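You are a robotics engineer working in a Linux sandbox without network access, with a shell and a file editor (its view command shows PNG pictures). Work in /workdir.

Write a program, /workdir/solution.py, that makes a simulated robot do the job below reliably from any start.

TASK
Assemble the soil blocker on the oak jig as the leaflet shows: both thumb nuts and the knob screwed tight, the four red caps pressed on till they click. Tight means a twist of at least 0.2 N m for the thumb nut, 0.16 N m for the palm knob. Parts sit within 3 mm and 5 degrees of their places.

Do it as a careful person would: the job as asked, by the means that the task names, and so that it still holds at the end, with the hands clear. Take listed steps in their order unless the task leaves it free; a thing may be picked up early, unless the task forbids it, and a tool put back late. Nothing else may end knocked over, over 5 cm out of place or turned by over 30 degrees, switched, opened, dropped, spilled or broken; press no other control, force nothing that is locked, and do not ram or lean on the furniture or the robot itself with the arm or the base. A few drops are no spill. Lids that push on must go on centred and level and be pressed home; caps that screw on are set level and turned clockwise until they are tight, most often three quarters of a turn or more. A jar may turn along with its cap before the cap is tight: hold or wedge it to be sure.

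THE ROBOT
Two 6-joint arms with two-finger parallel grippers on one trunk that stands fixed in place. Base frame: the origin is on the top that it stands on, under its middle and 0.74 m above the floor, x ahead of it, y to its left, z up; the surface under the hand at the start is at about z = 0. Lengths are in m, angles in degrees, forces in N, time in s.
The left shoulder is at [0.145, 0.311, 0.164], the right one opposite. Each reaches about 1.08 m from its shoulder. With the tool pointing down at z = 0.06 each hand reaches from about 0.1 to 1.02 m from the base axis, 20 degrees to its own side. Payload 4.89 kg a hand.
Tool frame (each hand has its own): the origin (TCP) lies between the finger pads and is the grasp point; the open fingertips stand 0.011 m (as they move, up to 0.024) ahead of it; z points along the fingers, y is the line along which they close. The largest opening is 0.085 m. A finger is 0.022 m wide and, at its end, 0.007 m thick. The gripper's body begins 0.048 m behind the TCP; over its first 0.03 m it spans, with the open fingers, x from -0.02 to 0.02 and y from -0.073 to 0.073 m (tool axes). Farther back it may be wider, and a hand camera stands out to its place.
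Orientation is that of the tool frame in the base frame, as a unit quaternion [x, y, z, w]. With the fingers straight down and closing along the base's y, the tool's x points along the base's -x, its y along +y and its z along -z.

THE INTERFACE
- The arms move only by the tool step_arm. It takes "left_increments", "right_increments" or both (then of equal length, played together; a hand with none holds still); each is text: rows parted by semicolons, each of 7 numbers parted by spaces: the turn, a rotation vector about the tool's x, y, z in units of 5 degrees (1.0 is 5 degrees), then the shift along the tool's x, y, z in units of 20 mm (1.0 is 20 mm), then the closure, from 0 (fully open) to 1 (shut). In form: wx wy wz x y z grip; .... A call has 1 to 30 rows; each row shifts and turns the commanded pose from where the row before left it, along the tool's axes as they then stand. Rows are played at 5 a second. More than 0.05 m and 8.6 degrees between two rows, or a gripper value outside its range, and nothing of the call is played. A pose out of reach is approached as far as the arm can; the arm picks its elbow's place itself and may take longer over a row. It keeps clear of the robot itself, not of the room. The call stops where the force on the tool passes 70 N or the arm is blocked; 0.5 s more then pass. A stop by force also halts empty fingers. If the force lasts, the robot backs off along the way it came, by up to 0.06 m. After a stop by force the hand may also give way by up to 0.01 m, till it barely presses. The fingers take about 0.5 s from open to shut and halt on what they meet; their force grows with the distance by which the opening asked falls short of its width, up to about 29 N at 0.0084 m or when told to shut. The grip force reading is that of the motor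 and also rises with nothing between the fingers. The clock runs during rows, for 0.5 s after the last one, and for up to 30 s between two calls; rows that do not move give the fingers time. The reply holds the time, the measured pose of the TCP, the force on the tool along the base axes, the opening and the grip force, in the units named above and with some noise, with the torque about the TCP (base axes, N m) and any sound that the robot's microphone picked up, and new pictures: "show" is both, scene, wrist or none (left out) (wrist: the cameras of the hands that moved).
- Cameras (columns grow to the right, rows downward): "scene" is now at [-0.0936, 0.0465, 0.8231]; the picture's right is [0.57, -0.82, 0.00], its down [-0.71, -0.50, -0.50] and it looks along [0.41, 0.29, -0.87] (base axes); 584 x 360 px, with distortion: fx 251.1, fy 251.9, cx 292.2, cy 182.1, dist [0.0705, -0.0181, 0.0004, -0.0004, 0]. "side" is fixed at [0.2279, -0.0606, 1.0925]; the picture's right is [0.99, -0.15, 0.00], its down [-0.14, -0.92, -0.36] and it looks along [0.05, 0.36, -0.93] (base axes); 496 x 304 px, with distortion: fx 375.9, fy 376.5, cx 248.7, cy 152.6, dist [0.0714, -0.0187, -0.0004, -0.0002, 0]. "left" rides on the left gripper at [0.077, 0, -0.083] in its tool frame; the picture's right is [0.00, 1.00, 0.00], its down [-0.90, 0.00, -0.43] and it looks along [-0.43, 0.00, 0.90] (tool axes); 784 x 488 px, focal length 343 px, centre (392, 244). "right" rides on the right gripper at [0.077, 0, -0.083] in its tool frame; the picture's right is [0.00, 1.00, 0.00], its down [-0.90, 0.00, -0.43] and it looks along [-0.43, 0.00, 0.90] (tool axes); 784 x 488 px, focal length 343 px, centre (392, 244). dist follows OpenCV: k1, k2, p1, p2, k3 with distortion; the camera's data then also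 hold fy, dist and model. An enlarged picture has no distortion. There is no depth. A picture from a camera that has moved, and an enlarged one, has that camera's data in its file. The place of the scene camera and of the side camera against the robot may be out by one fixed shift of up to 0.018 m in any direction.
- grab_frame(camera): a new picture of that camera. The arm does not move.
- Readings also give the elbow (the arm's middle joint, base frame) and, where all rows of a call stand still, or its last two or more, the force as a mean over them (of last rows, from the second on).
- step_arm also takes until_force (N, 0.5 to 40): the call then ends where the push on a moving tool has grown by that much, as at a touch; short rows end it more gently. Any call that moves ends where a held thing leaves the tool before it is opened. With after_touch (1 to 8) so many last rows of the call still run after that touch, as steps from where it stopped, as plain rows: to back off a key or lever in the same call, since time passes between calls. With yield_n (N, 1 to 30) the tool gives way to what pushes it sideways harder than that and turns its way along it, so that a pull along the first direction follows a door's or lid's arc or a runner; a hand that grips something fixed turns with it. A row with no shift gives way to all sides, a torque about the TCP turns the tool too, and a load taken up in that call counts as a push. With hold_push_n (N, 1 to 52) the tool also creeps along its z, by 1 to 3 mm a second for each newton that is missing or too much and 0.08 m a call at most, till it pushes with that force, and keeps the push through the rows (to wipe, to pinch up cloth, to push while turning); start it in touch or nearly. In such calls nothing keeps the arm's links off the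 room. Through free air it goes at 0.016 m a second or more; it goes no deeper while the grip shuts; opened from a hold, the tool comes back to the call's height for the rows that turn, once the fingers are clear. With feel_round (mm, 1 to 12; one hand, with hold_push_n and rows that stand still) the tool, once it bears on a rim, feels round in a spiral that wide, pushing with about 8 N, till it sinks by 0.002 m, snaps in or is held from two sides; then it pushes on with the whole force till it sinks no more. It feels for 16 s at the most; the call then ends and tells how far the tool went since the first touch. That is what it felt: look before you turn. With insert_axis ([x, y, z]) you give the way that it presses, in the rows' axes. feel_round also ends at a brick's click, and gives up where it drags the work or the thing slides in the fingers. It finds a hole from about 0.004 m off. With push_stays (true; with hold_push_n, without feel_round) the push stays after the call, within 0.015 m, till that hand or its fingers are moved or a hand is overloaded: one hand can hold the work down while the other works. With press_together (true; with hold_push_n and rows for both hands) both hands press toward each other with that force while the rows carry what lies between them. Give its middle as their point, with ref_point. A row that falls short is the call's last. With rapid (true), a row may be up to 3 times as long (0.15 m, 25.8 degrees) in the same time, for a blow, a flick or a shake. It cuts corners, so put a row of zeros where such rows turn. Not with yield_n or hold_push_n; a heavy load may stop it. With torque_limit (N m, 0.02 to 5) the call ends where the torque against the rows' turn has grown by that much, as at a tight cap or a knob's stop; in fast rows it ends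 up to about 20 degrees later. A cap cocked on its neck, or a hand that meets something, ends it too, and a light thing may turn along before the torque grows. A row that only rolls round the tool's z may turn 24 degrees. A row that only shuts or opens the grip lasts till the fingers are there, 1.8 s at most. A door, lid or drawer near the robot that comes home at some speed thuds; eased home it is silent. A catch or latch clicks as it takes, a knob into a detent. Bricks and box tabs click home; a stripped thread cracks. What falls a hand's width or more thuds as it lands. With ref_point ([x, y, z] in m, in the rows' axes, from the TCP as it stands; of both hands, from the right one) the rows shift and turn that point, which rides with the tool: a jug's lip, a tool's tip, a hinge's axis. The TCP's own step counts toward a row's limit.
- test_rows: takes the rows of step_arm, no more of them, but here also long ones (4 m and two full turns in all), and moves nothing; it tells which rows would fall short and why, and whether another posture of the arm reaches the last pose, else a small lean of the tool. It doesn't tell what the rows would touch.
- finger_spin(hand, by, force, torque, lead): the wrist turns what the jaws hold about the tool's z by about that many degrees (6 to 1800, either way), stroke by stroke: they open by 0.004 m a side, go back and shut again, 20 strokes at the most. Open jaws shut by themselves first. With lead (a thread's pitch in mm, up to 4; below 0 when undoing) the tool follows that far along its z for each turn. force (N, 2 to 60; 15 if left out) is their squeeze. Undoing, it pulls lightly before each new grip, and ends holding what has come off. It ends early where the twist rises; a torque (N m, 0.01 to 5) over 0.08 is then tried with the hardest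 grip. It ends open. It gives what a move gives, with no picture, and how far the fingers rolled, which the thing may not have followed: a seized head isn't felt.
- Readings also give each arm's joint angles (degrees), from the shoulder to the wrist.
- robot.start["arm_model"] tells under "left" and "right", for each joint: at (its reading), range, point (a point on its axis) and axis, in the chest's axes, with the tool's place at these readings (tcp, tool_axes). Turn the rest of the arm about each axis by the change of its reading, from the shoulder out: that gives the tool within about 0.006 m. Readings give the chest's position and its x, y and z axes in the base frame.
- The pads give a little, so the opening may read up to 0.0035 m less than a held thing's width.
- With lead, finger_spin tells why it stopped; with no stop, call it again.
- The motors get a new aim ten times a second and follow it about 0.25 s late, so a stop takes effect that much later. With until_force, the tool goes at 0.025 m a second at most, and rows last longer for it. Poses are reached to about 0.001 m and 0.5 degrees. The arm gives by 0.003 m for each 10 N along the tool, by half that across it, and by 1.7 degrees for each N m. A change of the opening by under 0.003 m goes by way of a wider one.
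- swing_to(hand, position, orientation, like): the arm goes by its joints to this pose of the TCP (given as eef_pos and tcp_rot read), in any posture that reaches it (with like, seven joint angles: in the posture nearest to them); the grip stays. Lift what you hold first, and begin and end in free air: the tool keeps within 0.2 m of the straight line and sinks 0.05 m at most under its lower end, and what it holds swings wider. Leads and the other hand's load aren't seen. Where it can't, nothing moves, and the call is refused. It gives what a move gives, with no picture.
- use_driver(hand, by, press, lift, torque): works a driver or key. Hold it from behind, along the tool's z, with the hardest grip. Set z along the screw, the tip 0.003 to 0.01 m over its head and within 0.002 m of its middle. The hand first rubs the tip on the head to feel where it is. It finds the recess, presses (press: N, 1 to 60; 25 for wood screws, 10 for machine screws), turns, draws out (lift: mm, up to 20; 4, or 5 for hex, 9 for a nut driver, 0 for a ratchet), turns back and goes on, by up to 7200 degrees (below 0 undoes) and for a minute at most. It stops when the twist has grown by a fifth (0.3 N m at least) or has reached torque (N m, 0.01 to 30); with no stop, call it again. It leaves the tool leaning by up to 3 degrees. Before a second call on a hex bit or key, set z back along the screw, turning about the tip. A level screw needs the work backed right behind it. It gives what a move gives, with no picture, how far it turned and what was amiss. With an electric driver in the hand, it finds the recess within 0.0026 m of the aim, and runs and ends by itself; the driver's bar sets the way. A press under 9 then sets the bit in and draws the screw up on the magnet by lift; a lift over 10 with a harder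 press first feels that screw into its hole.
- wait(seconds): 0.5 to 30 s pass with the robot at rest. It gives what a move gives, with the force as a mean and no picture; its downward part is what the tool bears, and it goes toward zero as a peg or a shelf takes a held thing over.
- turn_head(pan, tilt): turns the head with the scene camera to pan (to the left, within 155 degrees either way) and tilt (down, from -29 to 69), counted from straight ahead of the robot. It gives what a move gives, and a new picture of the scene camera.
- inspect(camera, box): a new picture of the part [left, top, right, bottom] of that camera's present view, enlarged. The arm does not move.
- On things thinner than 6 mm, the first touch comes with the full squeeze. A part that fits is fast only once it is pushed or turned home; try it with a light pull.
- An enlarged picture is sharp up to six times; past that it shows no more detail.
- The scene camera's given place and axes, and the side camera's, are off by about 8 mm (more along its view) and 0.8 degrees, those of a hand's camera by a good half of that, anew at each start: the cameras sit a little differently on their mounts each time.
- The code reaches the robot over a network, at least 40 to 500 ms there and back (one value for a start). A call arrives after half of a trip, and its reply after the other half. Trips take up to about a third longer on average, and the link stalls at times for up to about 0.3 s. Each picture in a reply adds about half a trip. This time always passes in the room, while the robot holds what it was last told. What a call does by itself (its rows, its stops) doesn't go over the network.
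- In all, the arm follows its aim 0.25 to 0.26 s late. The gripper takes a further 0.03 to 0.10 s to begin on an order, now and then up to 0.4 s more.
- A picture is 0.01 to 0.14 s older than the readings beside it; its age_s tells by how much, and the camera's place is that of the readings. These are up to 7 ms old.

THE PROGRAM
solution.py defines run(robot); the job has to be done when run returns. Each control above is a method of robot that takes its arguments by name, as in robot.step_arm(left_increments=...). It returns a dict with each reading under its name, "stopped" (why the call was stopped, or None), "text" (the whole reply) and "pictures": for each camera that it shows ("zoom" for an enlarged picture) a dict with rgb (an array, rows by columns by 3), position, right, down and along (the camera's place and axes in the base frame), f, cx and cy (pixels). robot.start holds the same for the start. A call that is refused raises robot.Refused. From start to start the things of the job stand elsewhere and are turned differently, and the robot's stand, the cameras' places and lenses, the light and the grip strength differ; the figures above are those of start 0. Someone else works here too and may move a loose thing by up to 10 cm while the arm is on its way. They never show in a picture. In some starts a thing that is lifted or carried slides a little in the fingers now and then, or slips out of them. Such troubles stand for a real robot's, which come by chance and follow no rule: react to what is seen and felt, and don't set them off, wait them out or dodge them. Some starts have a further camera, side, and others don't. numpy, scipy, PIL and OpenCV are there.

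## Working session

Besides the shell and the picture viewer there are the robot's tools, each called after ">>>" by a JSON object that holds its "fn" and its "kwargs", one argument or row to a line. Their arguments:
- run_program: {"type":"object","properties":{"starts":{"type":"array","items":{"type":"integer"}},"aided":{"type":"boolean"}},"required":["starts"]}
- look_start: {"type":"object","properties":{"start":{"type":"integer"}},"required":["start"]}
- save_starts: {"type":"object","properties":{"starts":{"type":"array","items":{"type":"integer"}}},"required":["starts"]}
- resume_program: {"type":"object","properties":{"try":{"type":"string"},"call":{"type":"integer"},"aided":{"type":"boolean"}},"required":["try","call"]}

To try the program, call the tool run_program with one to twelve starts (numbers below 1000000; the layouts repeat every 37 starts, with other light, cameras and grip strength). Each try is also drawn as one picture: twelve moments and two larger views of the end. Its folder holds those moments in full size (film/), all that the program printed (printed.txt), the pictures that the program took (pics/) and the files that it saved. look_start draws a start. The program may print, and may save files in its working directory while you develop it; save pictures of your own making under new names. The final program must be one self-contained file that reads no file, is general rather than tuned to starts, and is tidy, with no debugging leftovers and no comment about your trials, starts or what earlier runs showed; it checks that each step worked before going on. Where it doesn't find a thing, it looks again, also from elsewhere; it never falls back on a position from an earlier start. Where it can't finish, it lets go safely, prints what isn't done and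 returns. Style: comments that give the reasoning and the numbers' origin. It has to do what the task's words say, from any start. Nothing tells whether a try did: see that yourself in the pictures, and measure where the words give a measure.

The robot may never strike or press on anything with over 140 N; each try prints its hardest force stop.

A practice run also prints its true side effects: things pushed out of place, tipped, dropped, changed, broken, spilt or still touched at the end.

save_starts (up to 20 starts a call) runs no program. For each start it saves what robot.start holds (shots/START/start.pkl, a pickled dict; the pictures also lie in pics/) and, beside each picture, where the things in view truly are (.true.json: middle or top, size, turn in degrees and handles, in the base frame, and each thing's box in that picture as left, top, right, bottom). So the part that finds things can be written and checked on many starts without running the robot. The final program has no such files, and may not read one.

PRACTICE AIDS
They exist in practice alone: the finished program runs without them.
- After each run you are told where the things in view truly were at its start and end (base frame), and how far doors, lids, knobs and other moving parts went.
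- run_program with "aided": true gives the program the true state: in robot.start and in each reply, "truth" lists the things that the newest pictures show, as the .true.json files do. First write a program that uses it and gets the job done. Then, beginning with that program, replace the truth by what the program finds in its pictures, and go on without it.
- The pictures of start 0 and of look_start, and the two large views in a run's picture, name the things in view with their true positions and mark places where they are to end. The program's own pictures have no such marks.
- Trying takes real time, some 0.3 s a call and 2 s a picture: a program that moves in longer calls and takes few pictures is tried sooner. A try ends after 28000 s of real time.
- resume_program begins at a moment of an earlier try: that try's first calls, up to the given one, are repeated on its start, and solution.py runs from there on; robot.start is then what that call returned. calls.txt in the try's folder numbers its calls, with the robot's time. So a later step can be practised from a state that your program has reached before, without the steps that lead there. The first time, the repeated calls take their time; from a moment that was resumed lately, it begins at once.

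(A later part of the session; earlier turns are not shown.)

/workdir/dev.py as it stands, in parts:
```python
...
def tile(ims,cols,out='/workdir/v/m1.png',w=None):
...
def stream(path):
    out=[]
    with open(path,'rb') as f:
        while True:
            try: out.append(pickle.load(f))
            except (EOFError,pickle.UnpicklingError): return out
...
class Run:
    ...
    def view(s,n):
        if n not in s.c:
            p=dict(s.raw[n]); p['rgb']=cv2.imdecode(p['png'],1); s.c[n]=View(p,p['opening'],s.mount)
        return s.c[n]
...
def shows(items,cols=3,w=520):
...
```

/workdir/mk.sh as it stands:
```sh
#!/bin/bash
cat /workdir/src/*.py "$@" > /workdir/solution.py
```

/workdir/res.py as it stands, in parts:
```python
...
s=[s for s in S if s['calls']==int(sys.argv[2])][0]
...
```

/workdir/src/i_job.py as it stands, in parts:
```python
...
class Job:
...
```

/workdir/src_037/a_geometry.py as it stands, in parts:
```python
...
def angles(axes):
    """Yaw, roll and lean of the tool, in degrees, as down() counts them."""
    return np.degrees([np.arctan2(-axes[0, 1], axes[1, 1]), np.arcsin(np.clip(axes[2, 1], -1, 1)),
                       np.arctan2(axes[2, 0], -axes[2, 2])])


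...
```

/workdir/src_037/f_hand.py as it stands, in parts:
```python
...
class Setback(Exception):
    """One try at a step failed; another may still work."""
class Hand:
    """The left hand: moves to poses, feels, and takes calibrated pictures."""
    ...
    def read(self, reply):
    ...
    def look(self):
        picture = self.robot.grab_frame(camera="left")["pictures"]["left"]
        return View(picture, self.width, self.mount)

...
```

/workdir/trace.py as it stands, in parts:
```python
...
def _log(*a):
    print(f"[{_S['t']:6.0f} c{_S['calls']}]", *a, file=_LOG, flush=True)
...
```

```bash
cd /workdir; cat dev.py t40.py trace.py h1.py harness.py lg.sh dl.sh ed.py res.py; ls runs | tail -20; nproc
```

```text
import glob,pickle,json,time,os,sys
for _f in sorted(glob.glob('/workdir/src/*.py')):
    exec(compile(open(_f).read(),_f,'exec'))
np.set_printoptions(suppress=True,precision=2,linewidth=170)
def truth(s):
    T={}
    for f in glob.glob(f'/workdir/shots/{s}/pics/*.true.json'):
        for t in json.load(open(f))['things']: T[(t['name'],tuple(t['centre']))]=t
    return list(T.values())
def tile(ims,cols,out='/workdir/v/m1.png',w=None):
    ims=[np.clip(i,0,255).astype(np.uint8) for i in ims]
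    ims=[np.dstack([i]*3) if i.ndim==2 else i for i in ims]
    if w: ims=[cv2.resize(i,(w,i.shape[0]*w//i.shape[1]),interpolation=cv2.INTER_AREA) for i in ims]
    H=max(i.shape[0] for i in ims);W=max(i.shape[1] for i in ims)
    M=np.zeros((-(-len(ims)//cols)*H,cols*W,3),np.uint8)
    for k,i in enumerate(ims):
        r,c=divmod(k,cols);M[r*H:r*H+i.shape[0],c*W:c*W+i.shape[1]]=i
    cv2.imwrite(out,M[...,::-1])
M0=np.r_[np.radians([0.435,-0.09,-0.28]),np.array([3.75,-0.67,3.27])/1000]
def draw(v,items,k=2,fingers_too=False):
    im=cv2.resize(v.rgb,None,fx=k,fy=k,interpolation=cv2.INTER_CUBIC)
    def dots(P,col):
        for q in v.project(P):
            if abs(q).max()<5000: cv2.circle(im,tuple(np.round(((q+.5)*k-.5)*8).astype(int)),12*k,col,-1,cv2.LINE_AA,3)
    for shape,pose in items:
        P=pose.carry(shape.edges_from(pose.inv().carry(v.p))[0]); dots(P[v.shows(P)],(0,255,255))
    if fingers_too:
        for f in v.fingers:
            q=v.project(v.tool.carry(f.hull.points)); q=q[abs(q).max(1)<1e4]
            if len(q)>2: cv2.polylines(im,[cv2.convexHull((q*k).astype(np.int32))],True,(255,0,255),k)
    return im
def fmt(p): return f'{p.p*1000} yaw {np.degrees(p.yaw):.1f} tilt {p.tilt:.1f}'
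def load(run): return pickle.load(open(f'/workdir/runs/{run}/D.pkl','rb'))
def survey(s):
    D=load(f'009_start{s}'); m=pickle.load(open(f'/workdir/runs/009_start{s}/mount.pkl','rb'))
    m=m[0] if isinstance(m,tuple) else m
    return [View(p,0.085,m) for p in D]
def crop(v,P,r,items=(),size=200):
    c=v.project(P); k=size/(2*r*v.f/v.depth(P))
    M=np.array([[k,0,size/2-k*c[0]],[0,k,size/2-k*c[1]]])
    im=cv2.warpAffine(v.rgb,M,(size,size),flags=cv2.INTER_CUBIC)
    for shape,pose in items:
        Q=pose.carry(shape.edges_from(pose.inv().carry(v.p))[0]); Q=Q[v.shows(Q)]
        for q in v.project(Q)@M[:,:2].T+M[:,2]:
            if abs(q).max()<4000: cv2.circle(im,tuple(np.round(q*8).astype(int)),7,(0,255,255),-1,cv2.LINE_AA,3)
    return im
def stream(path):
    out=[]
    with open(path,'rb') as f:
        while True:
            try: out.append(pickle.load(f))
            except (EOFError,pickle.UnpicklingError): return out
SHAPES={s.name:s for s in (JIG,MOULD,EJECTOR,ROD,GUIDE_BAR,PRESS_BAR,NUT,SPRING,CAP,KNOB)}
class Run:
    def __init__(s,name):
        d=glob.glob(f'/workdir/runs/{name}*')[0]; s.dir=d
        s.raw=stream(d+'/views.pkl'); s.fits=stream(d+'/fits.pkl'); s.mount=s.raw[-1]['mount']; s.c={}
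    def view(s,n):
        if n not in s.c:
            p=dict(s.raw[n]); p['rgb']=cv2.imdecode(p['png'],1); s.c[n]=View(p,p['opening'],s.mount)
        return s.c[n]
    def fits_of(s,n): return [f for f in s.fits if f['views'][-1]==n]
    def show(s,ns,cols=2,w=None,k=1):
        ims=[]
        for n in ns:
            F=s.fits_of(n); f=max(F,key=lambda f:np.nan_to_num(f['q'])) if F else None
            im=draw(s.view(n),[(SHAPES[f['shape']],Pose(*f['end']))] if f else [],k=k)
            cv2.putText(im,f"v{n} {f['who'] if f else ''} {f['q'] if f else 0:.2f}",(5,20),0,0.6,(255,255,0),2); ims.append(im)
        tile(ims,cols,w=w)
class FakeHand:
    def reaches(s,*a): return True
def job_at(run,call=None):
    S=stream(glob.glob(f'/workdir/runs/{run}*')[0]+'/states.pkl')
    d=S[-1] if call is None else [s for s in S if s['calls']==call][0]
    s=Job.__new__(Job); s.hand=FakeHand()
    s.bench, s.jig, s.spare, s.last_seen = d['bench'], Thing(JIG, Pose(*d['jig'])), d['spare'], d['last_seen']
    s.loose={p:[Thing(p.shape, Pose(*q)) for q in d['loose'][i]] for i,p in enumerate(PARTS)}
    s.fitted={p:[Thing(p.shape, Pose(*q)) for q in d['fitted'][i]] for i,p in enumerate(PARTS)}
    s.done={p:d['done'][i] for i,p in enumerate(PARTS)}
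    s.stands=[]; s.failed=[]
    if isinstance(s.spare,tuple): s.spare=Pose(*s.spare)
    if call!=S[0]['calls']:
        j0=job_at(run,S[0]['calls']); s.stands=j0.stands
    else: s.place_stands()
    return s
def heading(tool):
    x,y,_=tool.at(0,0,-0.242)-ARM_BASE
    return np.degrees(np.arctan2(y, x) + np.arcsin(0.134 / max(np.hypot(x, y), 0.134)))
def best_fit(R,n):
    F=[f for f in R.fits if n in f['views'] and f['who']=='recognise'] or R.fits_of(n)
    return max(F,key=lambda f:np.nan_to_num(f['q'])) if F else None
def shows(items,cols=3,w=520):
    ims=[]
    for run,ns in items:
        R=Run(run)
        for n in ns:
            f=best_fit(R,n); im=draw(R.view(n),[(SHAPES[f['shape']],Pose(*f['end']))] if f else [],k=1)
            cv2.putText(im,f"{run[-7:]} v{n} {f['who'] if f else ''} {f['q']%1.00001 if f else 0:.2f}",(5,25),0,0.9,(255,255,0),2); ims.append(im)
    tile(ims,cols,w=w)
from dev import *
def wire(t): return t.pose.carry(np.vstack([s.edges(0.003)[:,:3] for s in t.shape.solids]+[t.shape.samples[:,:3]]))
def edge_field(B,view,things):
    colour=cv2.GaussianBlur(view.levels[0],(0,0),0.8)
    edges=2.5*directions(np.stack(np.gradient(colour,axis=(1,0)),-1),ROD).mean(-1)
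    known=view.covered()
    q=view.project(np.vstack([wire(t) for t in things])); q=q[view.inside(q,0)].astype(int); known[q[:,1],q[:,0]]=1
    free=cv2.warpPerspective(B.plain, B.to_picture(view, 0), view.rgb.shape[1::-1])|view.covered(things)
    edges=edges*abs(edges)/(abs(edges)**2+0.12**2)*(1-cv2.dilate(known,np.ones((7,7))))*free
    levels=[np.dstack([edges.real,edges.imag]).astype(np.float32)]
    for _ in range(3): levels.append(cv2.pyrDown(levels[-1]))
    return levels
def rod_search(B,views,area,things,bench,count=30000,seed=0):
    random=np.random.default_rng(seed)
    fields=[edge_field(B,v,things) for v in views]
    low,high=np.c_[np.transpose(area),[bench+0.01,bench+0.16]]
    share=np.linspace(-0.06,0.06,9)[:,None]
    def scores(middle,way,spread):
        points=middle+share*way; total=0
        for view,field in zip(views,fields):
            level=int(np.clip(np.log2(spread*view.f/np.median(view.depth(middle))),0,3))
            side=0.00395*unit(np.cross(way,middle-view.p))
            normal=directions(unit(view.project(middle+0.01*way)-view.project(middle)),ROD)*-1
            both=[]
            for sign in (1,-1):
                q=(view.project(points+sign*side)/2**level).clip(-10,5000).astype(np.float32)
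                e=cv2.remap(field[level],q[...,0],q[...,1],cv2.INTER_LINEAR)
                both.append((e[...,0]*normal.real+e[...,1]*normal.imag).mean(1))
            total=total+np.sqrt(np.min(both,0).clip(0))
        return total/len(views)*(points[...,2].min(1)>bench+0.002)*(middle[:,0,2]>bench+0.011)
    middle=random.uniform(low,high,(count,1,3)); way=unit(random.normal(size=(count,1,3)))
    best=np.argsort(-scores(middle,way,0.012))[:300]; middle,way=middle[best],way[best]
    for spread in np.geomspace(0.012,0.0005,24):
        size=spread*np.linspace(0,1,16)[:,None,None,None]
        m=middle+size*(random.normal(size=(16,300,1,3))+3*random.normal(size=(16,300,1,1))*way)
        w=unit(way+size/0.06*random.normal(size=(16,300,1,3)))
        s=scores(m.reshape(-1,1,3),w.reshape(-1,1,3),spread).reshape(16,300)
        b=s.argmax(0),np.arange(300); middle,way,s=m[b],w[b],s[b]
    k=s.argmax(); other=s[np.linalg.norm(np.cross(middle[:,0]-middle[k],way[k]),axis=1)>0.015].max(initial=0)
    return middle[k]+0.06*np.array([[-1],[1]])*way[k],(round(s[k],2),round(other,2),(s>0.9*s[k]).sum()),fields
CASES=[('037_start9',104,range(25,29),(263,545),(300,586,103)),('037_start11',91,range(22,26),(263,494),(404,485,30)),('037_start12',60,range(17,21),(334,479),(392,524,31)),
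 ('036_start5',251,range(76,80),None,None),('036_start5',186,range(46,50),None,None),('035_start0',133,range(32,36),None,None),('037_start11',556,range(176,180),None,None)]
def setup(run,call):
    R=Run(run); S=stream(R.dir+'/states.pkl'); j0=job_at(run,S[0]['calls']); j=job_at(run,call)
    j.backdrop=Backdrop([R.view(n) for n in range(9)],j0.things(),j.bench); return R,j
if __name__=='__main__':
  ims=[]
  for run,call,ns,at,true in CASES:
    R,j=setup(run,call); V=[R.view(n) for n in ns]
    c=np.array(at)/1000 if at else (V[0].p+V[0].R[:,2]*0.33)[:2]
    area=[(a-0.17,a+0.17) for a in c]
    for seed in range(2):
        t=time.time(); e,s,F=rod_search(j.backdrop,V,area,j.obstacles(),j.bench,seed=seed); print(run,call,e.mean(0)*1000,unit(e[1]-e[0]),*s,true,f'{time.time()-t:.1f}s')
    im=V[0].rgb.copy(); q=V[0].project(e).astype(int); cv2.line(im,tuple(q[0]),tuple(q[1]),(0,255,255),2); ims+=[im,np.linalg.norm(F[0][0],axis=2)*255]
  tile(ims,4,w=480)


# ======== development tracing (never part of the final program)
import pickle, time, sys, resource
np.set_printoptions(suppress=True, precision=1, linewidth=200)
_LOG = open('log.txt', 'w'); _S = {'t': 0, 'n': 0, 'views': [], 'truth': [], 'calls': 0}
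def _log(*a):
    print(f"[{_S['t']:6.0f} c{_S['calls']}]", *a, file=_LOG, flush=True)
def _fmt(p): return f'{p.p*1000} y{np.degrees(p.yaw):.1f} t{p.tilt:.1f}'
_TN = {'mould': 'four-cell mould', 'cap': 'push cap', 'knob': 'palm knob', 'rod': 'ejector'}
def _true(shape, pose):
    c = pose.at(*shape.middle); T = [t for t in _S['truth'] if t['name'] == _TN.get(shape.name, shape.name)]
    if not T: return ''
    t = min(T, key=lambda t: np.linalg.norm(np.array(t['centre']) - c))
    return f"true {np.array(t['centre'])*1000} foot {t['foot_top_z'][0]*1000:.0f} y{t['yaw']} t{t['tilt']}"
class _Robot:
    def __init__(s, r): s._r = r; s.start = r.start; s.Refused = r.Refused
    def __getattr__(s, name):
        f = getattr(s._r, name)
        def call(**k):
            _S['calls'] += 1
            r = f(**k); _S['t'] = r.get('time', _S['t'])
            if r.get('truth'): _S['truth'] = r['truth']
            extra = [l for l in r['text'].split('\n') if not l.startswith(('time', 'left', 'right', 'chest', 'head'))]
            if name == 'step_arm' and extra: _log('   step:', np.array(r['left_eef_pos'])*1000, r['left_contact_force'], r['left_width'], ' '.join(extra)[:100])
            if name == 'test_rows' and 'every row is in reach' not in r['text']: _log('   test:', r['text'][:150].replace('\n', ' '))
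            return r
        return call
_view_init = View.__init__
def _vi(s, picture, opening, mount):
    _view_init(s, picture, opening, mount); s.n = _S['n']; _S['n'] += 1
    d = {k: v for k, v in picture.items() if k != 'rgb'}; d['png'] = cv2.imencode('.png', s.rgb)[1]; d['opening'] = opening; d['mount'] = mount; d['t'] = _S['t']
    pickle.dump(d, _VF); _VF.flush()
_VF = open('views.pkl', 'wb'); _FF = open('fits.pkl', 'wb')
View.__init__ = _vi
_fit = fit
def fit(shape, pose, views, slack, reach=0.004, frame=None, among=()):
    p, q = _fit(shape, pose, views, slack, reach, frame, among)
    who = sys._getframe(1).f_code.co_name
    pickle.dump(dict(who=who, shape=shape.name, start=(pose.p, pose.R), end=(p.p, p.R), q=q, views=[v.n for v in views], slack=slack, frame=frame and (frame.p, frame.R), among=[(t.shape.name, t.pose.p, t.pose.R) for t in among], true=_true(shape, p)), _FF); _FF.flush()
    if who not in ('<listcomp>', 'spot', 'take_stock', 'gone', 'trial') and not (who == 'refit' and sys._getframe(2).f_code.co_name != 'still_held' or who == 'refit' and 'quality' in sys._getframe(2).f_locals):
        _log(f'  fit {who} {shape.name} v{views[-1].n} q{q:.2f} {_fmt(p)} d{(p.at(*shape.middle)-pose.at(*shape.middle))*1000}', _true(shape, p))
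    return p, q
def _wrap(cls, name, after=None):
    f = getattr(cls, name)
    def g(s, *a, **k):
        tag = ' '.join(x.shape.name if hasattr(x, 'shape') and hasattr(x.shape, 'name') else str(x) for x in a if isinstance(x, (Part, int)))
        _log(name, tag); t = time.process_time()
        try: r = f(s, *a, **k)
        except Exception as e:
            _log(' !', name, repr(e)); raise
        if after: _log('  ->', after(s, r, *a))
        return r
    setattr(cls, name, g)
def _stock(s, r, *a): return f'bench {s.bench*1000:.1f} jig {_fmt(s.jig.pose)} ' + ' '.join(f'{p.shape.name}:{len(s.loose[p])}' for p in PARTS)
_wrap(Job, 'step'); _wrap(Job, 'take_stock', _stock); _wrap(Job, 'search', lambda s, r, p: [_fmt(t.pose) for t in s.loose[p]]); _wrap(Job, 'set_down'); _wrap(Job, 'examine', lambda s, r, p, t, l=None, e=(): f"{r} v{_S['n']-1} q{_S.get('q', 0):.2f} " + (f'lump {len(l)} {l.mean(0)*1000} ' if l is not None else '') + (f'mid {t.middle*1000} t{t.pose.tilt:.1f} ' + _true(p.shape, t.pose) if t.pose else '')); _wrap(Job, 'press_home')
_wrap(Job, 'pick', lambda s, r, p, t, g: f'{r} tool {angles(g.tool.R)} kind {g.kind} w {s.hand.width}')
_wrap(Job, 'insert', lambda s, r, p, g, seat: s.hand.load and f'tool {angles(s.hand.pose.R)} off {((s.hand.pose @ s.hand.load.pose).p - seat.p - p.thread*UP)*1000} click {s.hand.clicked}')
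_wrap(Job, 'strokes', lambda s, r, *a: r); _wrap(Job, 'tighten', lambda s, r, p, t: ' '.join(_S.pop('tw', [])) + _fmt(t.pose) + ' ' + _true(p.shape, t.pose))
_rec = recognise
def recognise(*a):
    p, q = _rec(*a); _S['q'] = q
    pickle.dump(dict(who='recognise', shape=a[0].shape.name, start=(p.p, p.R), end=(p.p, p.R), q=q + 1, views=[v.n for v in a[2]]), _FF); _FF.flush()
    return p, q
_ci = Job.close_in
def _ciw(s, part, thing, grip):
    _log(f'  grip {angles(grip.tool.R)} {grip.kind} open {grip.opening:.3f} cpu {time.process_time():.0f} rss {resource.getrusage(0).ru_maxrss // 1024}'); return _ci(s, part, thing, grip)
Job.close_in = _ciw
_sh = Job.still_held
def _shw(s, part, grip):
    r = _sh(s, part, grip); L = s.hand.load.pose
    _log('  held', r, 'slid', (L.at(*grip.spot) - grip.held.at(*grip.spot)) @ grip.held.R * 1000, 'turn', np.degrees(turn_between(grip.held.R, L.R) @ grip.held.R)); return r
Job.still_held = _shw
_play = Hand.play
def _pl(s, path, still=0, **o):
    r = _play(s, path, still, **o)
    if sys._getframe(1).f_code.co_name == 'settle':
        L = sys._getframe(1).f_locals; _S.setdefault('settle', []).append(f"{L['miss'][0]*1000:.1f},{L['miss'][1]*1000:.1f},{np.degrees(L['twist']):.2f}")
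    elif _S.get('settle'): _log('   settle', ' '.join(_S.pop('settle')))
    if sys._getframe(1).f_code.co_name == 'tighten':
        L = sys._getframe(1).f_locals; tw = s.moment[2] + np.cross(s.pose.p - L['centre'], s.force)[2]
        if path[-1][1] == 1: _S.setdefault('tw', []).append(f"{tw:.2f}" + ('!' if s.stopped else '')); _S['f'] = s.width
        elif _S.get('tw'):
            T = _S.pop('tw')
            if len(T) > 1 or len(L['peaks']) % 8 == 2: _log(f"   stroke {len(L['peaks'])-1}", *T, f"f {_S['f']} open {tw:.2f} c {L['centre']*1000}")
    return r
Hand.play = _pl
def _state(s):
    h = s.hand; T = lambda D: [[(t.pose.p, t.pose.R) for t in D[p]] for p in PARTS]
    return dict(bench=s.bench, jig=(s.jig.pose.p, s.jig.pose.R), loose=T(s.loose), fitted=T(s.fitted), done=[s.done[p] for p in PARTS], spare=s.spare and (s.spare.p, s.spare.R), stands=[(t.shape.name, t.pose.p, t.pose.R) for t in s.stands], backdrop=(s.backdrop.height, s.backdrop.wood, np.packbits(s.backdrop.plain)), last_seen=s.last_seen,
                mount=h.mount, bias=h.bias, aim=(h.aim.p, h.aim.R), closure=h.closure, calls=_S['calls'], width=h.width, pose=(h.pose.p, h.pose.R))
_SF = open('states.pkl', 'wb'); _step = Job.step
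def _st(s, part, k):
    pickle.dump(_state(s), _SF); _SF.flush()
    if globals().get('STOP') == (part.shape.name, k): raise Setback.__base__('stop here')
    return _step(s, part, k)
Job.step = _st
def _restore(s):
    import base64
    d = pickle.loads(base64.b64decode(RESUME)); h = s.hand
    s.bench, s.jig, s.spare, s.last_seen = d['bench'], Thing(JIG, Pose(*d['jig'])), d['spare'] and Pose(*d['spare']), d['last_seen']
    s.stands = [Thing({x.name: x for x in (TRAY, RACK, TRESTLE)}[n], Pose(p, R)) for n, p, R in d['stands']]
    b = s.backdrop = Backdrop.__new__(Backdrop); b.height, b.wood = d['backdrop'][:2]; b.plain = np.unpackbits(d['backdrop'][2])[:SPACE[0] * SPACE[1]].reshape(SPACE[:2])
    for i, p in enumerate(PARTS):
        s.loose[p] = [Thing(p.shape, Pose(*q)) for q in d['loose'][i]]; s.fitted[p] = [Thing(p.shape, Pose(*q)) for q in d['fitted'][i]]; s.done[p] = d['done'][i]
    h.mount, h.bias, h.aim, h.closure, h.width, h.pose = d['mount'], d['bias'], Pose(*d['aim']), d['closure'], d['width'], Pose(*d['pose']); _S['calls'] = d['calls']
_hinit = Hand.__init__
def _hi(s, robot):
    if 'left_eef_pos' in robot.start: return _hinit(s, robot)
    s.robot, s.load, s.clicked, s.stopped = robot, None, False, None
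Hand.__init__ = _hi
_run = run
def run(robot):
    if globals().get('RESUME'): Job.survey = _restore
    try: _run(_Robot(robot))
    except Exception:
        import traceback; _log('CRASH', traceback.format_exc()); print('CRASH')
    _log('end', 'cpu', time.process_time())


SEED = 2; TIGHTEN = False
def DROPS(start): return {'mould': 0, 'ejector': 0.25, 'guide bar': 0.3, 'thumb nut': 0.6, 'spring': 0.45, 'press bar': 0.3, 'cap': 0.6, 'knob': 1}
def LAST(start): return 'knob'


# ======== practice harness (never part of the final program): the program itself lets go of parts on the way
import os, re, random as _random
_start = int((re.findall(r'start(\d+)', os.getcwd()) or [0])[-1]); _rng = _random.Random(SEED * 1000 + _start)
_log('cwd', os.getcwd(), 'start', _start)
_H = {'armed': None, 'done': set()}
_hstep = Job.step
def _hs(s, part, k):
    key = (part.shape.name, k); _H['key'] = key
    if key not in _H['done']:
        _H['done'].add(key); _H['armed'] = None
        if _rng.random() < DROPS(_start).get(part.shape.name, 0):
            _H['armed'] = _rng.choice(['lift'] + ['travel'] * 8 + ['descent'])
    return _hstep(s, part, k)
Job.step = _hs
_hplay = Hand.play
def _hp(s, path, still=0, **o):
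    f = sys._getframe(1); names = []
    while f and len(names) < 6: names.append(f.f_code.co_name); f = f.f_back
    phase = 'lift' if 'pick' in names and 'move' in names else 'travel' if 'travel' in names and 'insert' in names else 'descent' if 'thread_on' in names and 'feel' in names else None
    if not (s.load and phase and phase == _H['armed']): return _hplay(s, path, still, **o)
    _H['armed'] = None; path = list(path); n = _rng.randrange(len(path) if phase != 'descent' else min(len(path), 3))
    load, s.load = s.load, None; ajar = max(0, 1 - (s.width + 0.004) / FULL_OPEN)
    _hplay(s, path[:n] + [(p, ajar) for p, _ in (path[n:] + path[-1:] * 2)[:2]], **o)
    _hplay(s, [(s.aim, ajar)], still=2); _hplay(s, [(s.aim, 1.0)], still=1)
    _log('HARNESS DROP', _H['key'], phase, n, len(path), 'from', s.pose.at(*load.middle) * 1000)
    raise Dropped()
Hand.play = _hp
_htighten = Job.tighten
def _ht(s, part, thing):
    if TIGHTEN: return _htighten(s, part, thing)
Job.tighten = _ht
_hassemble = Job.assemble
def _ha(s):
    _rng.seed(SEED * 100000 + int(sum(s.robot.start['left_eef_pos']) * 1e4)); s.survey(); gone = set()
    for part in PARTS:
        for k in range(s.done[part], part.count):
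            s.failed = []
            try: ok = not (part.shape in (SPRING, CAP) and k in gone) and any(s.attempt(part, k) for _ in range(4))
            except Stuck as e: _log('STUCK', e); ok = False
            if not ok:
                _log('HARNESS GIVES UP', part.shape.name, k); print('gave up', part.shape.name, k)
                if part.shape in (MOULD, GUIDE_BAR, PRESS_BAR): return
                if part.shape is EJECTOR: gone.add(k)
                if s.last_seen is None and s.loose[part] and s.loose[part][0].pose.tilt > 10: s.loose[part].append(s.loose[part].pop(0))
                s.last_seen = None
                if len(s.fitted[part]) == k:
                    x = {4: CELLS, 2: [STUD, -STUD], 1: [0]}[part.count][k]
                    s.fitted[part].append(Thing(part.shape, s.jig.pose @ Pose([x * MM, 0, part.seat])))
            s.done[part] += 1
        if part.shape.name == LAST(_start): return
Job.assemble = _ha
#!/bin/bash
# lg.sh RUN FROMCALL TOCALL
awk -v a=${2:-0} -v b=${3:-99999} '{match($0,/c[0-9]+\]/); c=substr($0,RSTART+1,RLENGTH-2)+0; if(c>=a&&c<=b) print}' /workdir/runs/$1*/log.txt | sed -E 's/ stopped in row ([0-9]+) \(left hand\): the (force|torque).*/ \2@\1/; s/ +/ /g' | cut -c1-${W:-170}
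#!/bin/bash
# dl.sh RUN FROM TO: the recovery lines only
W=${W:-190} /workdir/lg.sh $1 $2 $3 | grep -vE "settle|fit measure|take_stock|-> bench|\] (examine|pick|insert|search) [a-z ]*$|! (step|insert|pick) Dropped|! step|test:|fit refit" | sed -E 's/ cpu [0-9]+ rss [0-9]+//; s/^\[ ?[0-9]+ /[/'
def sub(f,a,b,n=1):
    f='/workdir/'+f
    s=open(f).read(); assert s.count(a)>=1,(f,a)
    assert n==0 or s.count(a)==n,(f,a,s.count(a)); open(f,'w').write(s.replace(a,b))
def between(f,a,b,new):
    """replace from the start of a up to (not including) b"""
    f='/workdir/'+f
    s=open(f).read(); i=s.index(a); j=s.index(b,i+1) if b else len(s); open(f,'w').write(s[:i]+new+s[j:])
"""res.py RUN CALL [extra files]: build solution.py to resume at that call"""
import sys,pickle,base64,glob,subprocess
d=glob.glob(f'/workdir/runs/{sys.argv[1]}*')[0]; S=[]
with open(d+'/states.pkl','rb') as f:
    while True:
        try: S.append(pickle.load(f))
        except EOFError: break
print(d,[s['calls'] for s in S])
s=[s for s in S if s['calls']==int(sys.argv[2])][0]
open('/workdir/resume_state.py','w').write(f"RESUME = {base64.b64encode(pickle.dumps(s))!r}\n")
subprocess.run(['/workdir/mk.sh','/workdir/trace.py','/workdir/resume_state.py',*sys.argv[3:]])
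036_start2
036_start3
036_start4
036_start5
037_start10
037_start11
037_start12
037_start13
037_start14
037_start6
037_start7
037_start9
038_start0
038_start1
038_start15
038_start16
038_start17
038_start18
038_start2
038_start3
2
```

```bash
cd /workdir; W=220 ./lg.sh 038_start17 195 240; python - <<'E'
from dev import *
R=Run('038_start17')
print(len(R.raw))
shows([('038_start17',[46,47,48,49])],2,700)
E
```

```text
[ 349 c195] fit refit ejector v45 q0.74 [262.7 394.1 96.9] y-0.5 t0.6 d[1.4 0.1 0. ] true [263. 394. 172.] foot 100 y-3.0 t1
[ 349 c195] held True slid [1.2 0.2 0. ] turn [ 0.4 1.1 -0.5]
[ 357 c199] step: [273.1 394.2 126.7] [-0.1, 0.3, -0.1] 0.0083 force@13
[ 357 c199] -> tool [ 0.5 -0.4 43.5] off [ 0.5 0.4 -5.7] click False
[ 364 c204] fit measure rod v46 q0.77 [264.1 394.6 60.2] y-0.0 t0.2 d[ 0.3 -0.3 0. ] true [263. 394. 129.] foot 58 y-3.0 t0
[ 364 c204] step guide bar 0
[ 364 c205] fit measure mould v47 q0.82 [263.4 471.5 21.8] y-90.3 t0.0 d[-0.1 0.1 -0.4] true [263. 470. 73.] foot 20 y-90.0 t0
[ 364 c207] grip [90.9 6. -0. ] (0, 0, 0, 0.0045) open 0.034 cpu 165 rss 304
[ 373 c210] fit close_in guide bar v48 q0.91 [350.1 528.3 16.4] y90.9 t0.2 d[0.4 0.2 0. ] true [349. 528. 19.] foot 14 y-89.0 t0
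[ 373 c210] pick guide bar
[ 383 c216] ! pick Setback('the fingers did not get round it')
[ 383 c216] ! step Setback('the fingers did not get round it')
[ 383 c216] step guide bar 0
[ 390 c219] fit measure mould v49 q0.77 [263.3 471.5 21.8] y-90.4 t0.0 d[-0.1 -0. -0.4] true [263. 470. 73.] foot 20 y-90.0 t0
[ 390 c219] search guide bar
[ 411 c232] take_stock 
[ 411 c232] -> bench 2.2 jig [262.9 470.9 2.2] y90.1 t0.0 mould:0 ejector:0 guide bar:1 thumb nut:2 spring:4 press bar:1 cap:4 knob:1
[ 411 c232] examine guide bar
76
```

View /workdir/v/m1.png

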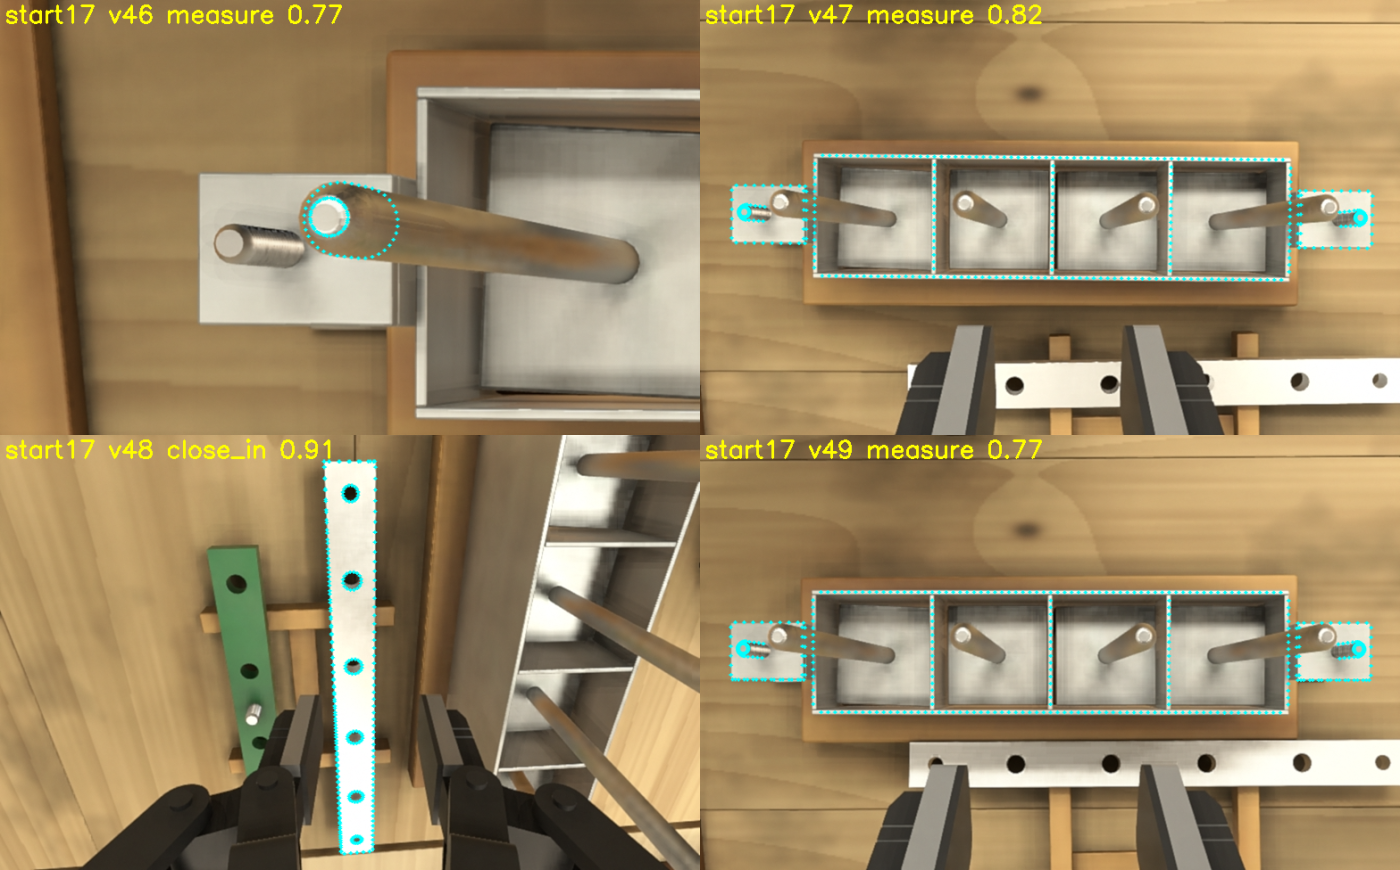

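```bash
cd /workdir; ls runs/038_start17; sed -n 205,220p runs/038_start17/calls.txt | cut -c1-420; grep -n "c21[0-6]\]" runs/038_start17/log.txt | cut -c1-250
```

```text
calls.txt
film
film.png
fits.pkl
log.txt
pics
printed.txt
solution.py
states.pkl
views.pkl
205 364.2 s inspect
206 365.0 s test_rows
207 365.1 s test_rows
208 366.9 s step_arm
209 373.2 s step_arm
210 373.3 s inspect
211 375.7 s step_arm
212 376.7 s step_arm
213 378.7 s step_arm
214 380.1 s step_arm
215 381.1 s step_arm
216 382.9 s step_arm
217 383.0 s test_rows
218 389.7 s step_arm
219 389.8 s inspect
220 390.2 s test_rows
100:[   373 c210]   fit close_in guide bar v48 q0.91 [350.1 528.3  16.4] y90.9 t0.2 d[0.4 0.2 0. ] true [349. 528.  19.] foot 14 y-89.0 t0
101:[   373 c210] pick guide bar
102:[   383 c216]  ! pick Setback('the fingers did not get round it')
103:[   383 c216]  ! step Setback('the fingers did not get round it')
104:[   383 c216] step guide bar 0
```

```bash
cd /workdir; cp -r src src_038; cat > x2.py <<'E'


_xplay = Hand.play
def _xp(s, path, still=0, **o):
    f = sys._getframe(1); names = []
    while f and len(names) < 6: names.append(f.f_code.co_name); f = f.f_back
    r = _xplay(s, path, still, **o)
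    if 'pick' in names:
        v = s.look(); _log('   X', names[:2], s.pose.p * 1000, angles(s.pose.R), s.force, s.moment * 100, s.width, 'v', v.n)
    return r
Hand.play = _xp
_xi = Job.insert
def _xins(s, *a): raise Setback.__base__('stop here')
Job.insert = _xins
_xs = Job.search
def _xse(s, *a): raise Setback.__base__('stop here')
Job.search = _xse
E
python res.py 038_start17 204 x2.py
```

```text
/workdir/runs/038_start17 [19, 44, 68, 92, 115, 134, 204, 216, 250, 284]
```

>>> {"fn": "resume_program", "kwargs": {
  "try": "038_start17",
  "call": 204,
  "aided": true
}}

```text
start 17: the program ran to its end; ended at 410 s after 32 calls; force stops 0; side effects: none; picture: runs/039_start17/film.png
truly, at the start (base frame, m): four-cell mould middle [0.518, 0.522, 0.053], turned -99.0 degrees; guide bar middle [0.349, 0.528, 0.019], turned -89.0 degrees; press bar middle [0.409, 0.529, 0.025], turned -89.0 degrees; ejector middle [0.491, 0.318, 0.077], turned -94.0 degrees; spring middle [0.329, 0.24, 0.041], turned 95.0 degrees; ejector middle [0.571, 0.312, 0.077], turned -94.0 degrees; spring middle [0.335, 0.176, 0.041], turned 95.0 degrees; ejector middle [0.485, 0.238, 0.077], turned -94.0 degrees; spring middle [0.386, 0.245, 0.041], turned 95.0 degrees; ejector middle [0.565, 0.232, 0.077], turned -94.0 degrees; spring middle [0.391, 0.181, 0.041], turned 95.0 degrees; push cap middle [0.215, 0.23, 0.016], turned 95.0 degrees; push cap middle [0.221, 0.166, 0.016], turned 95.0 degrees; push cap middle [0.272, 0.235, 0.016], turned 95.0 degrees; push cap middle [0.278, 0.171, 0.016], turned 95.0 degrees; thumb nut middle [0.159, 0.225, 0.015], turned 95.0 degrees
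truly, at the end (base frame, m): four-cell mould middle [0.263, 0.471, 0.073], turned -90.0 degrees; guide bar middle [0.32, 0.527, 0.019], turned -90.0 degrees; press bar middle [0.409, 0.529, 0.025], turned -89.0 degrees; ejector middle [0.264, 0.547, 0.129], turned -90.0 degrees; spring middle [0.329, 0.24, 0.041], turned 95.0 degrees; ejector middle [0.263, 0.496, 0.129], turned 180.0 degrees; spring middle [0.335, 0.176, 0.041], turned 95.0 degrees; ejector middle [0.262, 0.445, 0.129], turned -91.0 degrees; spring middle [0.386, 0.245, 0.041], turned 95.0 degrees; ejector middle [0.398, 0.312, 0.067], turned -93.0 degrees; spring middle [0.391, 0.181, 0.041], turned 95.0 degrees; push cap middle [0.215, 0.23, 0.016], turned 95.0 degrees; push cap middle [0.221, 0.166, 0.016], turned 95.0 degrees; push cap middle [0.272, 0.235, 0.016], turned 95.0 degrees; push cap middle [0.278, 0.171, 0.016], turned 95.0 degrees; thumb nut middle [0.159, 0.225, 0.015], turned 95.0 degrees
guide bar 1: the hand did not get to its goal (out of reach)
guide bar 1: the fingers did not get round it
not done: 1 x guide bar
not done: 2 x thumb nut
not done: 4 x spring
not done: 1 x press bar
not done: 4 x cap
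not done: 1 x knob
CRASH
```

```bash
cd /workdir; W=240 ./lg.sh 039_start17 | grep -v '^ ' | head -40
```

```text
[ 0 c204] step guide bar 0
[ 0 c205] fit measure mould v0 q0.86 [263.7 471.4 21.8] y-90.2 t0.0 d[ 0.2 0.1 -0.4] true [263. 471. 73.] foot 20 y-90.0 t0
[ 0 c207] grip [90.9 6. -0. ] (0, 0, 0, 0.0045) open 0.034 cpu 4 rss 113
[ 373 c209] ! step Setback('the hand did not get to its goal (out of reach)')
[ 373 c209] step guide bar 0
[ 380 c212] fit measure mould v1 q0.84 [263.5 471.8 21.9] y-90.2 t0.0 d[-0.3 0.4 -0.3] true [263. 471. 73.] foot 20 y-90.0 t0
[ 380 c214] grip [90.9 6. -0. ] (0, 0, 0, 0.0045) open 0.034 cpu 6 rss 117
[ 388 c217] fit close_in guide bar v2 q0.96 [349.9 528.2 16.4] y90.9 t0.2 d[0.2 0.1 0. ] true [349. 528. 19.] foot 14 y-89.0 t0
[ 388 c217] pick guide bar
[ 391 c219] X ['follow', 'move'] [353.7 475.7 63.2] [90.7 6. -0. ] [-0.6 0.8 -0.3] [-3. 2. 1.] 0.034 v 3
[ 392 c221] X ['settle', 'pick'] [352.9 478. 63.8] [90.8 6. -0. ] [-0.5 -1.1 -0.6] [-3. -1. 0.] 0.034 v 4
[ 393 c223] X ['settle', 'pick'] [353.2 477.3 63.1] [90.8 6.1 0. ] [ 0.2 0.1 -1.2] [ 0. -1. -3.] 0.034 v 5
[ 395 c225] X ['feel', 'lower_to'] [353.5 478.4 44.8] [90.8 6. -0. ] [-0.5 -0.1 -0.4] [-1. 2. 1.] 0.034 v 6
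[ 397 c227] X ['shut', 'pick'] [353.5 478.4 44.9] [90.8 6. -0. ] [ 0.1 -0.5 1.2] [ 0. -3. -2.] 0.0 v 7
[ 398 c229] X ['open_to', 'pick'] [353.8 478.6 45.3] [90.8 6. -0. ] [0.5 0.2 0.9] [ 5. -3. -2.] 0.0341 v 8
[ 400 c231] X ['follow', 'move'] [353.7 477.2 85. ] [90.8 6. -0. ] [ 0.2 1. -0.5] [ 1. 4. -1.] 0.0341 v 9
[ 400 c231] ! pick Setback('the fingers did not get round it')
[ 400 c231] ! step Setback('the fingers did not get round it')
[ 400 c231] step guide bar 0
[ 407 c234] fit measure mould v10 q0.83 [263.6 471.5 21.9] y-90.2 t0.0 d[ 0.2 -0.3 -0.3] true [263. 471. 73.] foot 20 y-90.0 t0
[ 407 c234] ! step Exception('stop here')
[ 410 c236] CRASH Traceback (most recent call last):
Exception: stop here

[ 410 c236] end cpu 8.301842082
```

```bash
cd /workdir; python - <<'E'
from dev import *
R=Run('039_start17')
tile([R.view(n).rgb for n in (5,6,7,8)],2,w=760)
E
```

```text
(no output)
```

View /workdir/v/m1.png

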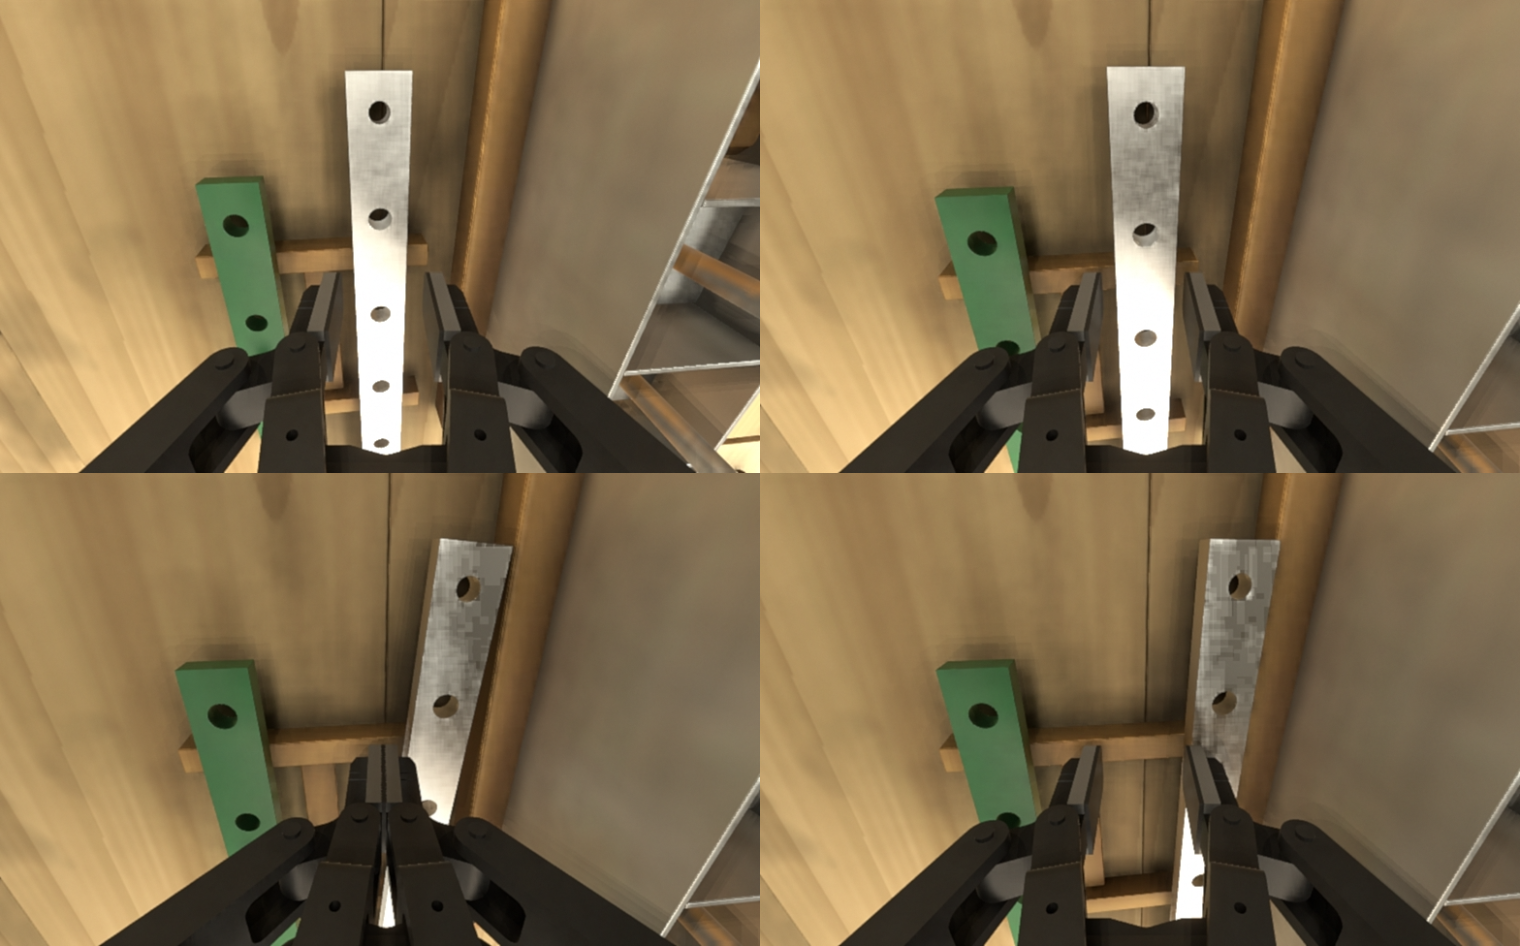

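```bash
cd /workdir; python - <<'E'
from dev import *
import re
for d in sorted(glob.glob('runs/03[5-8]_*')):
    try: S=stream(d+'/states.pkl')
    except Exception as e: continue
    if not S: continue
    L=open(d+'/log.txt').read()
    offs=re.findall(r'-> tool \[.*?\] off \[(.*?)\]',L)
    z=[float(o.split()[-1]) for o in offs]
    print(d[5:],'bench %.1f'%(S[0]['bench']*1000),'bias',S[0]['bias']*1000,'mount',S[0]['mount'][3:]*1000,np.degrees(S[0]['mount'][:3]),'off',z[:7])
E
```

```text
035_start0 bench 0.5 bias [-0.12 -0.65  1.08] mount [ 3.82 -0.98  3.27] [ 0.4  -0.1  -0.29] off [-0.6, -0.7, -0.3, -0.7]
035_start2 bench 0.7 bias [-0.61  0.38  1.16] mount [ 7.66 -5.4   0.  ] [ 0.28 -0.37 -0.27] off [-0.4, -0.6, -0.9, -0.2, -0.4, 0.7, -0.5]
035_start8 bench 0.7 bias [0.64 0.33 1.02] mount [ 3.95 -3.1  -6.89] [-0.05  0.3  -0.04] off [-0.9, -1.1, -1.5, -1.3, -1.1, 0.9, -0.0]
036_start0 bench 0.7 bias [-0.15 -0.61  1.07] mount [ 3.84 -0.76  3.09] [ 0.44 -0.1  -0.29] off [-0.8, -0.6, -0.7, -0.9, -0.8, 1.0, -0.9]
036_start1 bench 0.6 bias [ 0.61 -0.41  1.13] mount [-1.59 -3.21  1.88] [-0.4  -0.12 -0.11] off [-0.7, -0.6, -0.6, -0.5, 1.0, -0.1, 0.1]
036_start2 bench 0.6 bias [-0.61  0.36  1.19] mount [ 7.72 -5.4   0.16] [ 0.29 -0.38 -0.28] off [-0.4, -0.4, -0.9, -0.6, -0.3, 0.7, -0.6]
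036_start3 bench 0.5 bias [ 0.53 -0.52  1.14] mount [ 0.79  3.32 -8.82] [-0.06 -0.   -0.25] off [-0.1, -0.8, -0.6, -1.0, -0.6, 0.8, -0.1]
036_start4 bench 0.7 bias [-0.28  0.26  0.82] mount [ 0.92  0.65 -8.61] [ 0.1  -0.37  0.18] off [-0.1, -0.9, -0.8, -1.1, -0.5, -0.1, -0.1]
036_start5 bench 1.4 bias [-0.11  0.57  1.07] mount [ 1.59 -4.3  -0.94] [-0.45 -0.18  0.09] off [-0.8, -0.8, -1.0, -0.7]
037_start10 bench 1.1 bias [-0.47 -0.06  0.89] mount [2.96 2.6  8.58] [-0.06  0.07  0.13] off [-0.8, -0.7, -1.8, -0.9, -1.0]
037_start11 bench 0.5 bias [-0.44 -0.38  0.94] mount [ 2.71 -4.17  2.91] [-0.17 -0.08 -0.31] off [-0.4, -0.7, -1.6, 0.6, -0.4, -0.3, 0.5]
037_start12 bench 1.6 bias [ 0.75 -0.1   1.14] mount [ 3.11 -0.29  4.58] [0.07 0.12 0.2 ] off [-0.7, -1.9, 0.1, -0.9, -0.7, -0.0, 0.0]
037_start13 bench 0.3 bias [-0.43 -0.17  0.97] mount [-2.98  1.33  4.8 ] [-0.08  0.25  0.3 ] off []
037_start14 bench 1.1 bias [-0.39 -0.39  0.88] mount [-0.33  4.11 10.98] [-0.65  0.08 -0.2 ] off []
037_start6 bench 0.7 bias [-0.41 -0.54  1.15] mount [ 2.79  2.01 -4.11] [-0.24  0.08 -0.28] off [-0.5, -0.9, -0.6, -0.3, -0.4, 1.1, -0.4]
037_start7 bench 0.4 bias [-0.2  -0.74  1.22] mount [ 3.4 -0.5 -1.6] [ 0.72  0.19 -0.45] off []
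037_start9 bench 0.8 bias [-0.26 -0.78  1.16] mount [ 4.87  2.75 -1.18] [ 0.24 -0.14  0.13] off [2.7]
038_start0 bench 0.5 bias [-0.18 -0.63  1.09] mount [ 3.87 -0.68  3.08] [ 0.44 -0.1  -0.32] off [-0.2, -1.0, -0.8, 0.1, 0.4, 0.8, 0.3]
038_start1 bench 1.0 bias [ 0.75 -0.35  1.06] mount [-1.8  -3.5   1.67] [-0.46 -0.11 -0.08] off [-0.6, 0.1, -0.6, 1.9, -0.8]
038_start15 bench 0.7 bias [-0.24 -0.62  1.16] mount [ 1.75 -3.01  3.4 ] [ 0.46  0.37 -0.03] off [-0.3]
038_start16 bench 1.0 bias [-0.34  0.05  0.96] mount [-4.14 -0.14  6.56] [ 0.22  0.33 -0.31] off [-0.2, -0.5, -0.3, -0.2, -0.2, 0.0, -0.3]
038_start17 bench 2.2 bias [-0.07  0.68  0.21] mount [ -1.33   1.02 -13.22] [-0.24  0.04  0.05] off [-0.6, -0.7, -0.6, -0.6, -5.7]
038_start18 bench 0.8 bias [ 0.03 -0.97  1.16] mount [-0.68 -2.67 -2.91] [ 0.08  0.13 -0.08] off [-0.4, -1.0, -0.9, -0.9, -0.9, 0.2, 0.0]
038_start2 bench 0.7 bias [-0.6   0.37  1.19] mount [ 7.73 -5.5   0.1 ] [ 0.27 -0.38 -0.27] off [-0.1, -0.6, -1.0, -0.7, -0.7, 0.9, 0.3]
038_start3 bench 1.4 bias [ 0.51 -0.41  1.17] mount [ 1.28  3.92 -9.64] [-0.   -0.07 -0.23] off [-0.7, -1.2, -0.4, -1.2, -1.8]
```

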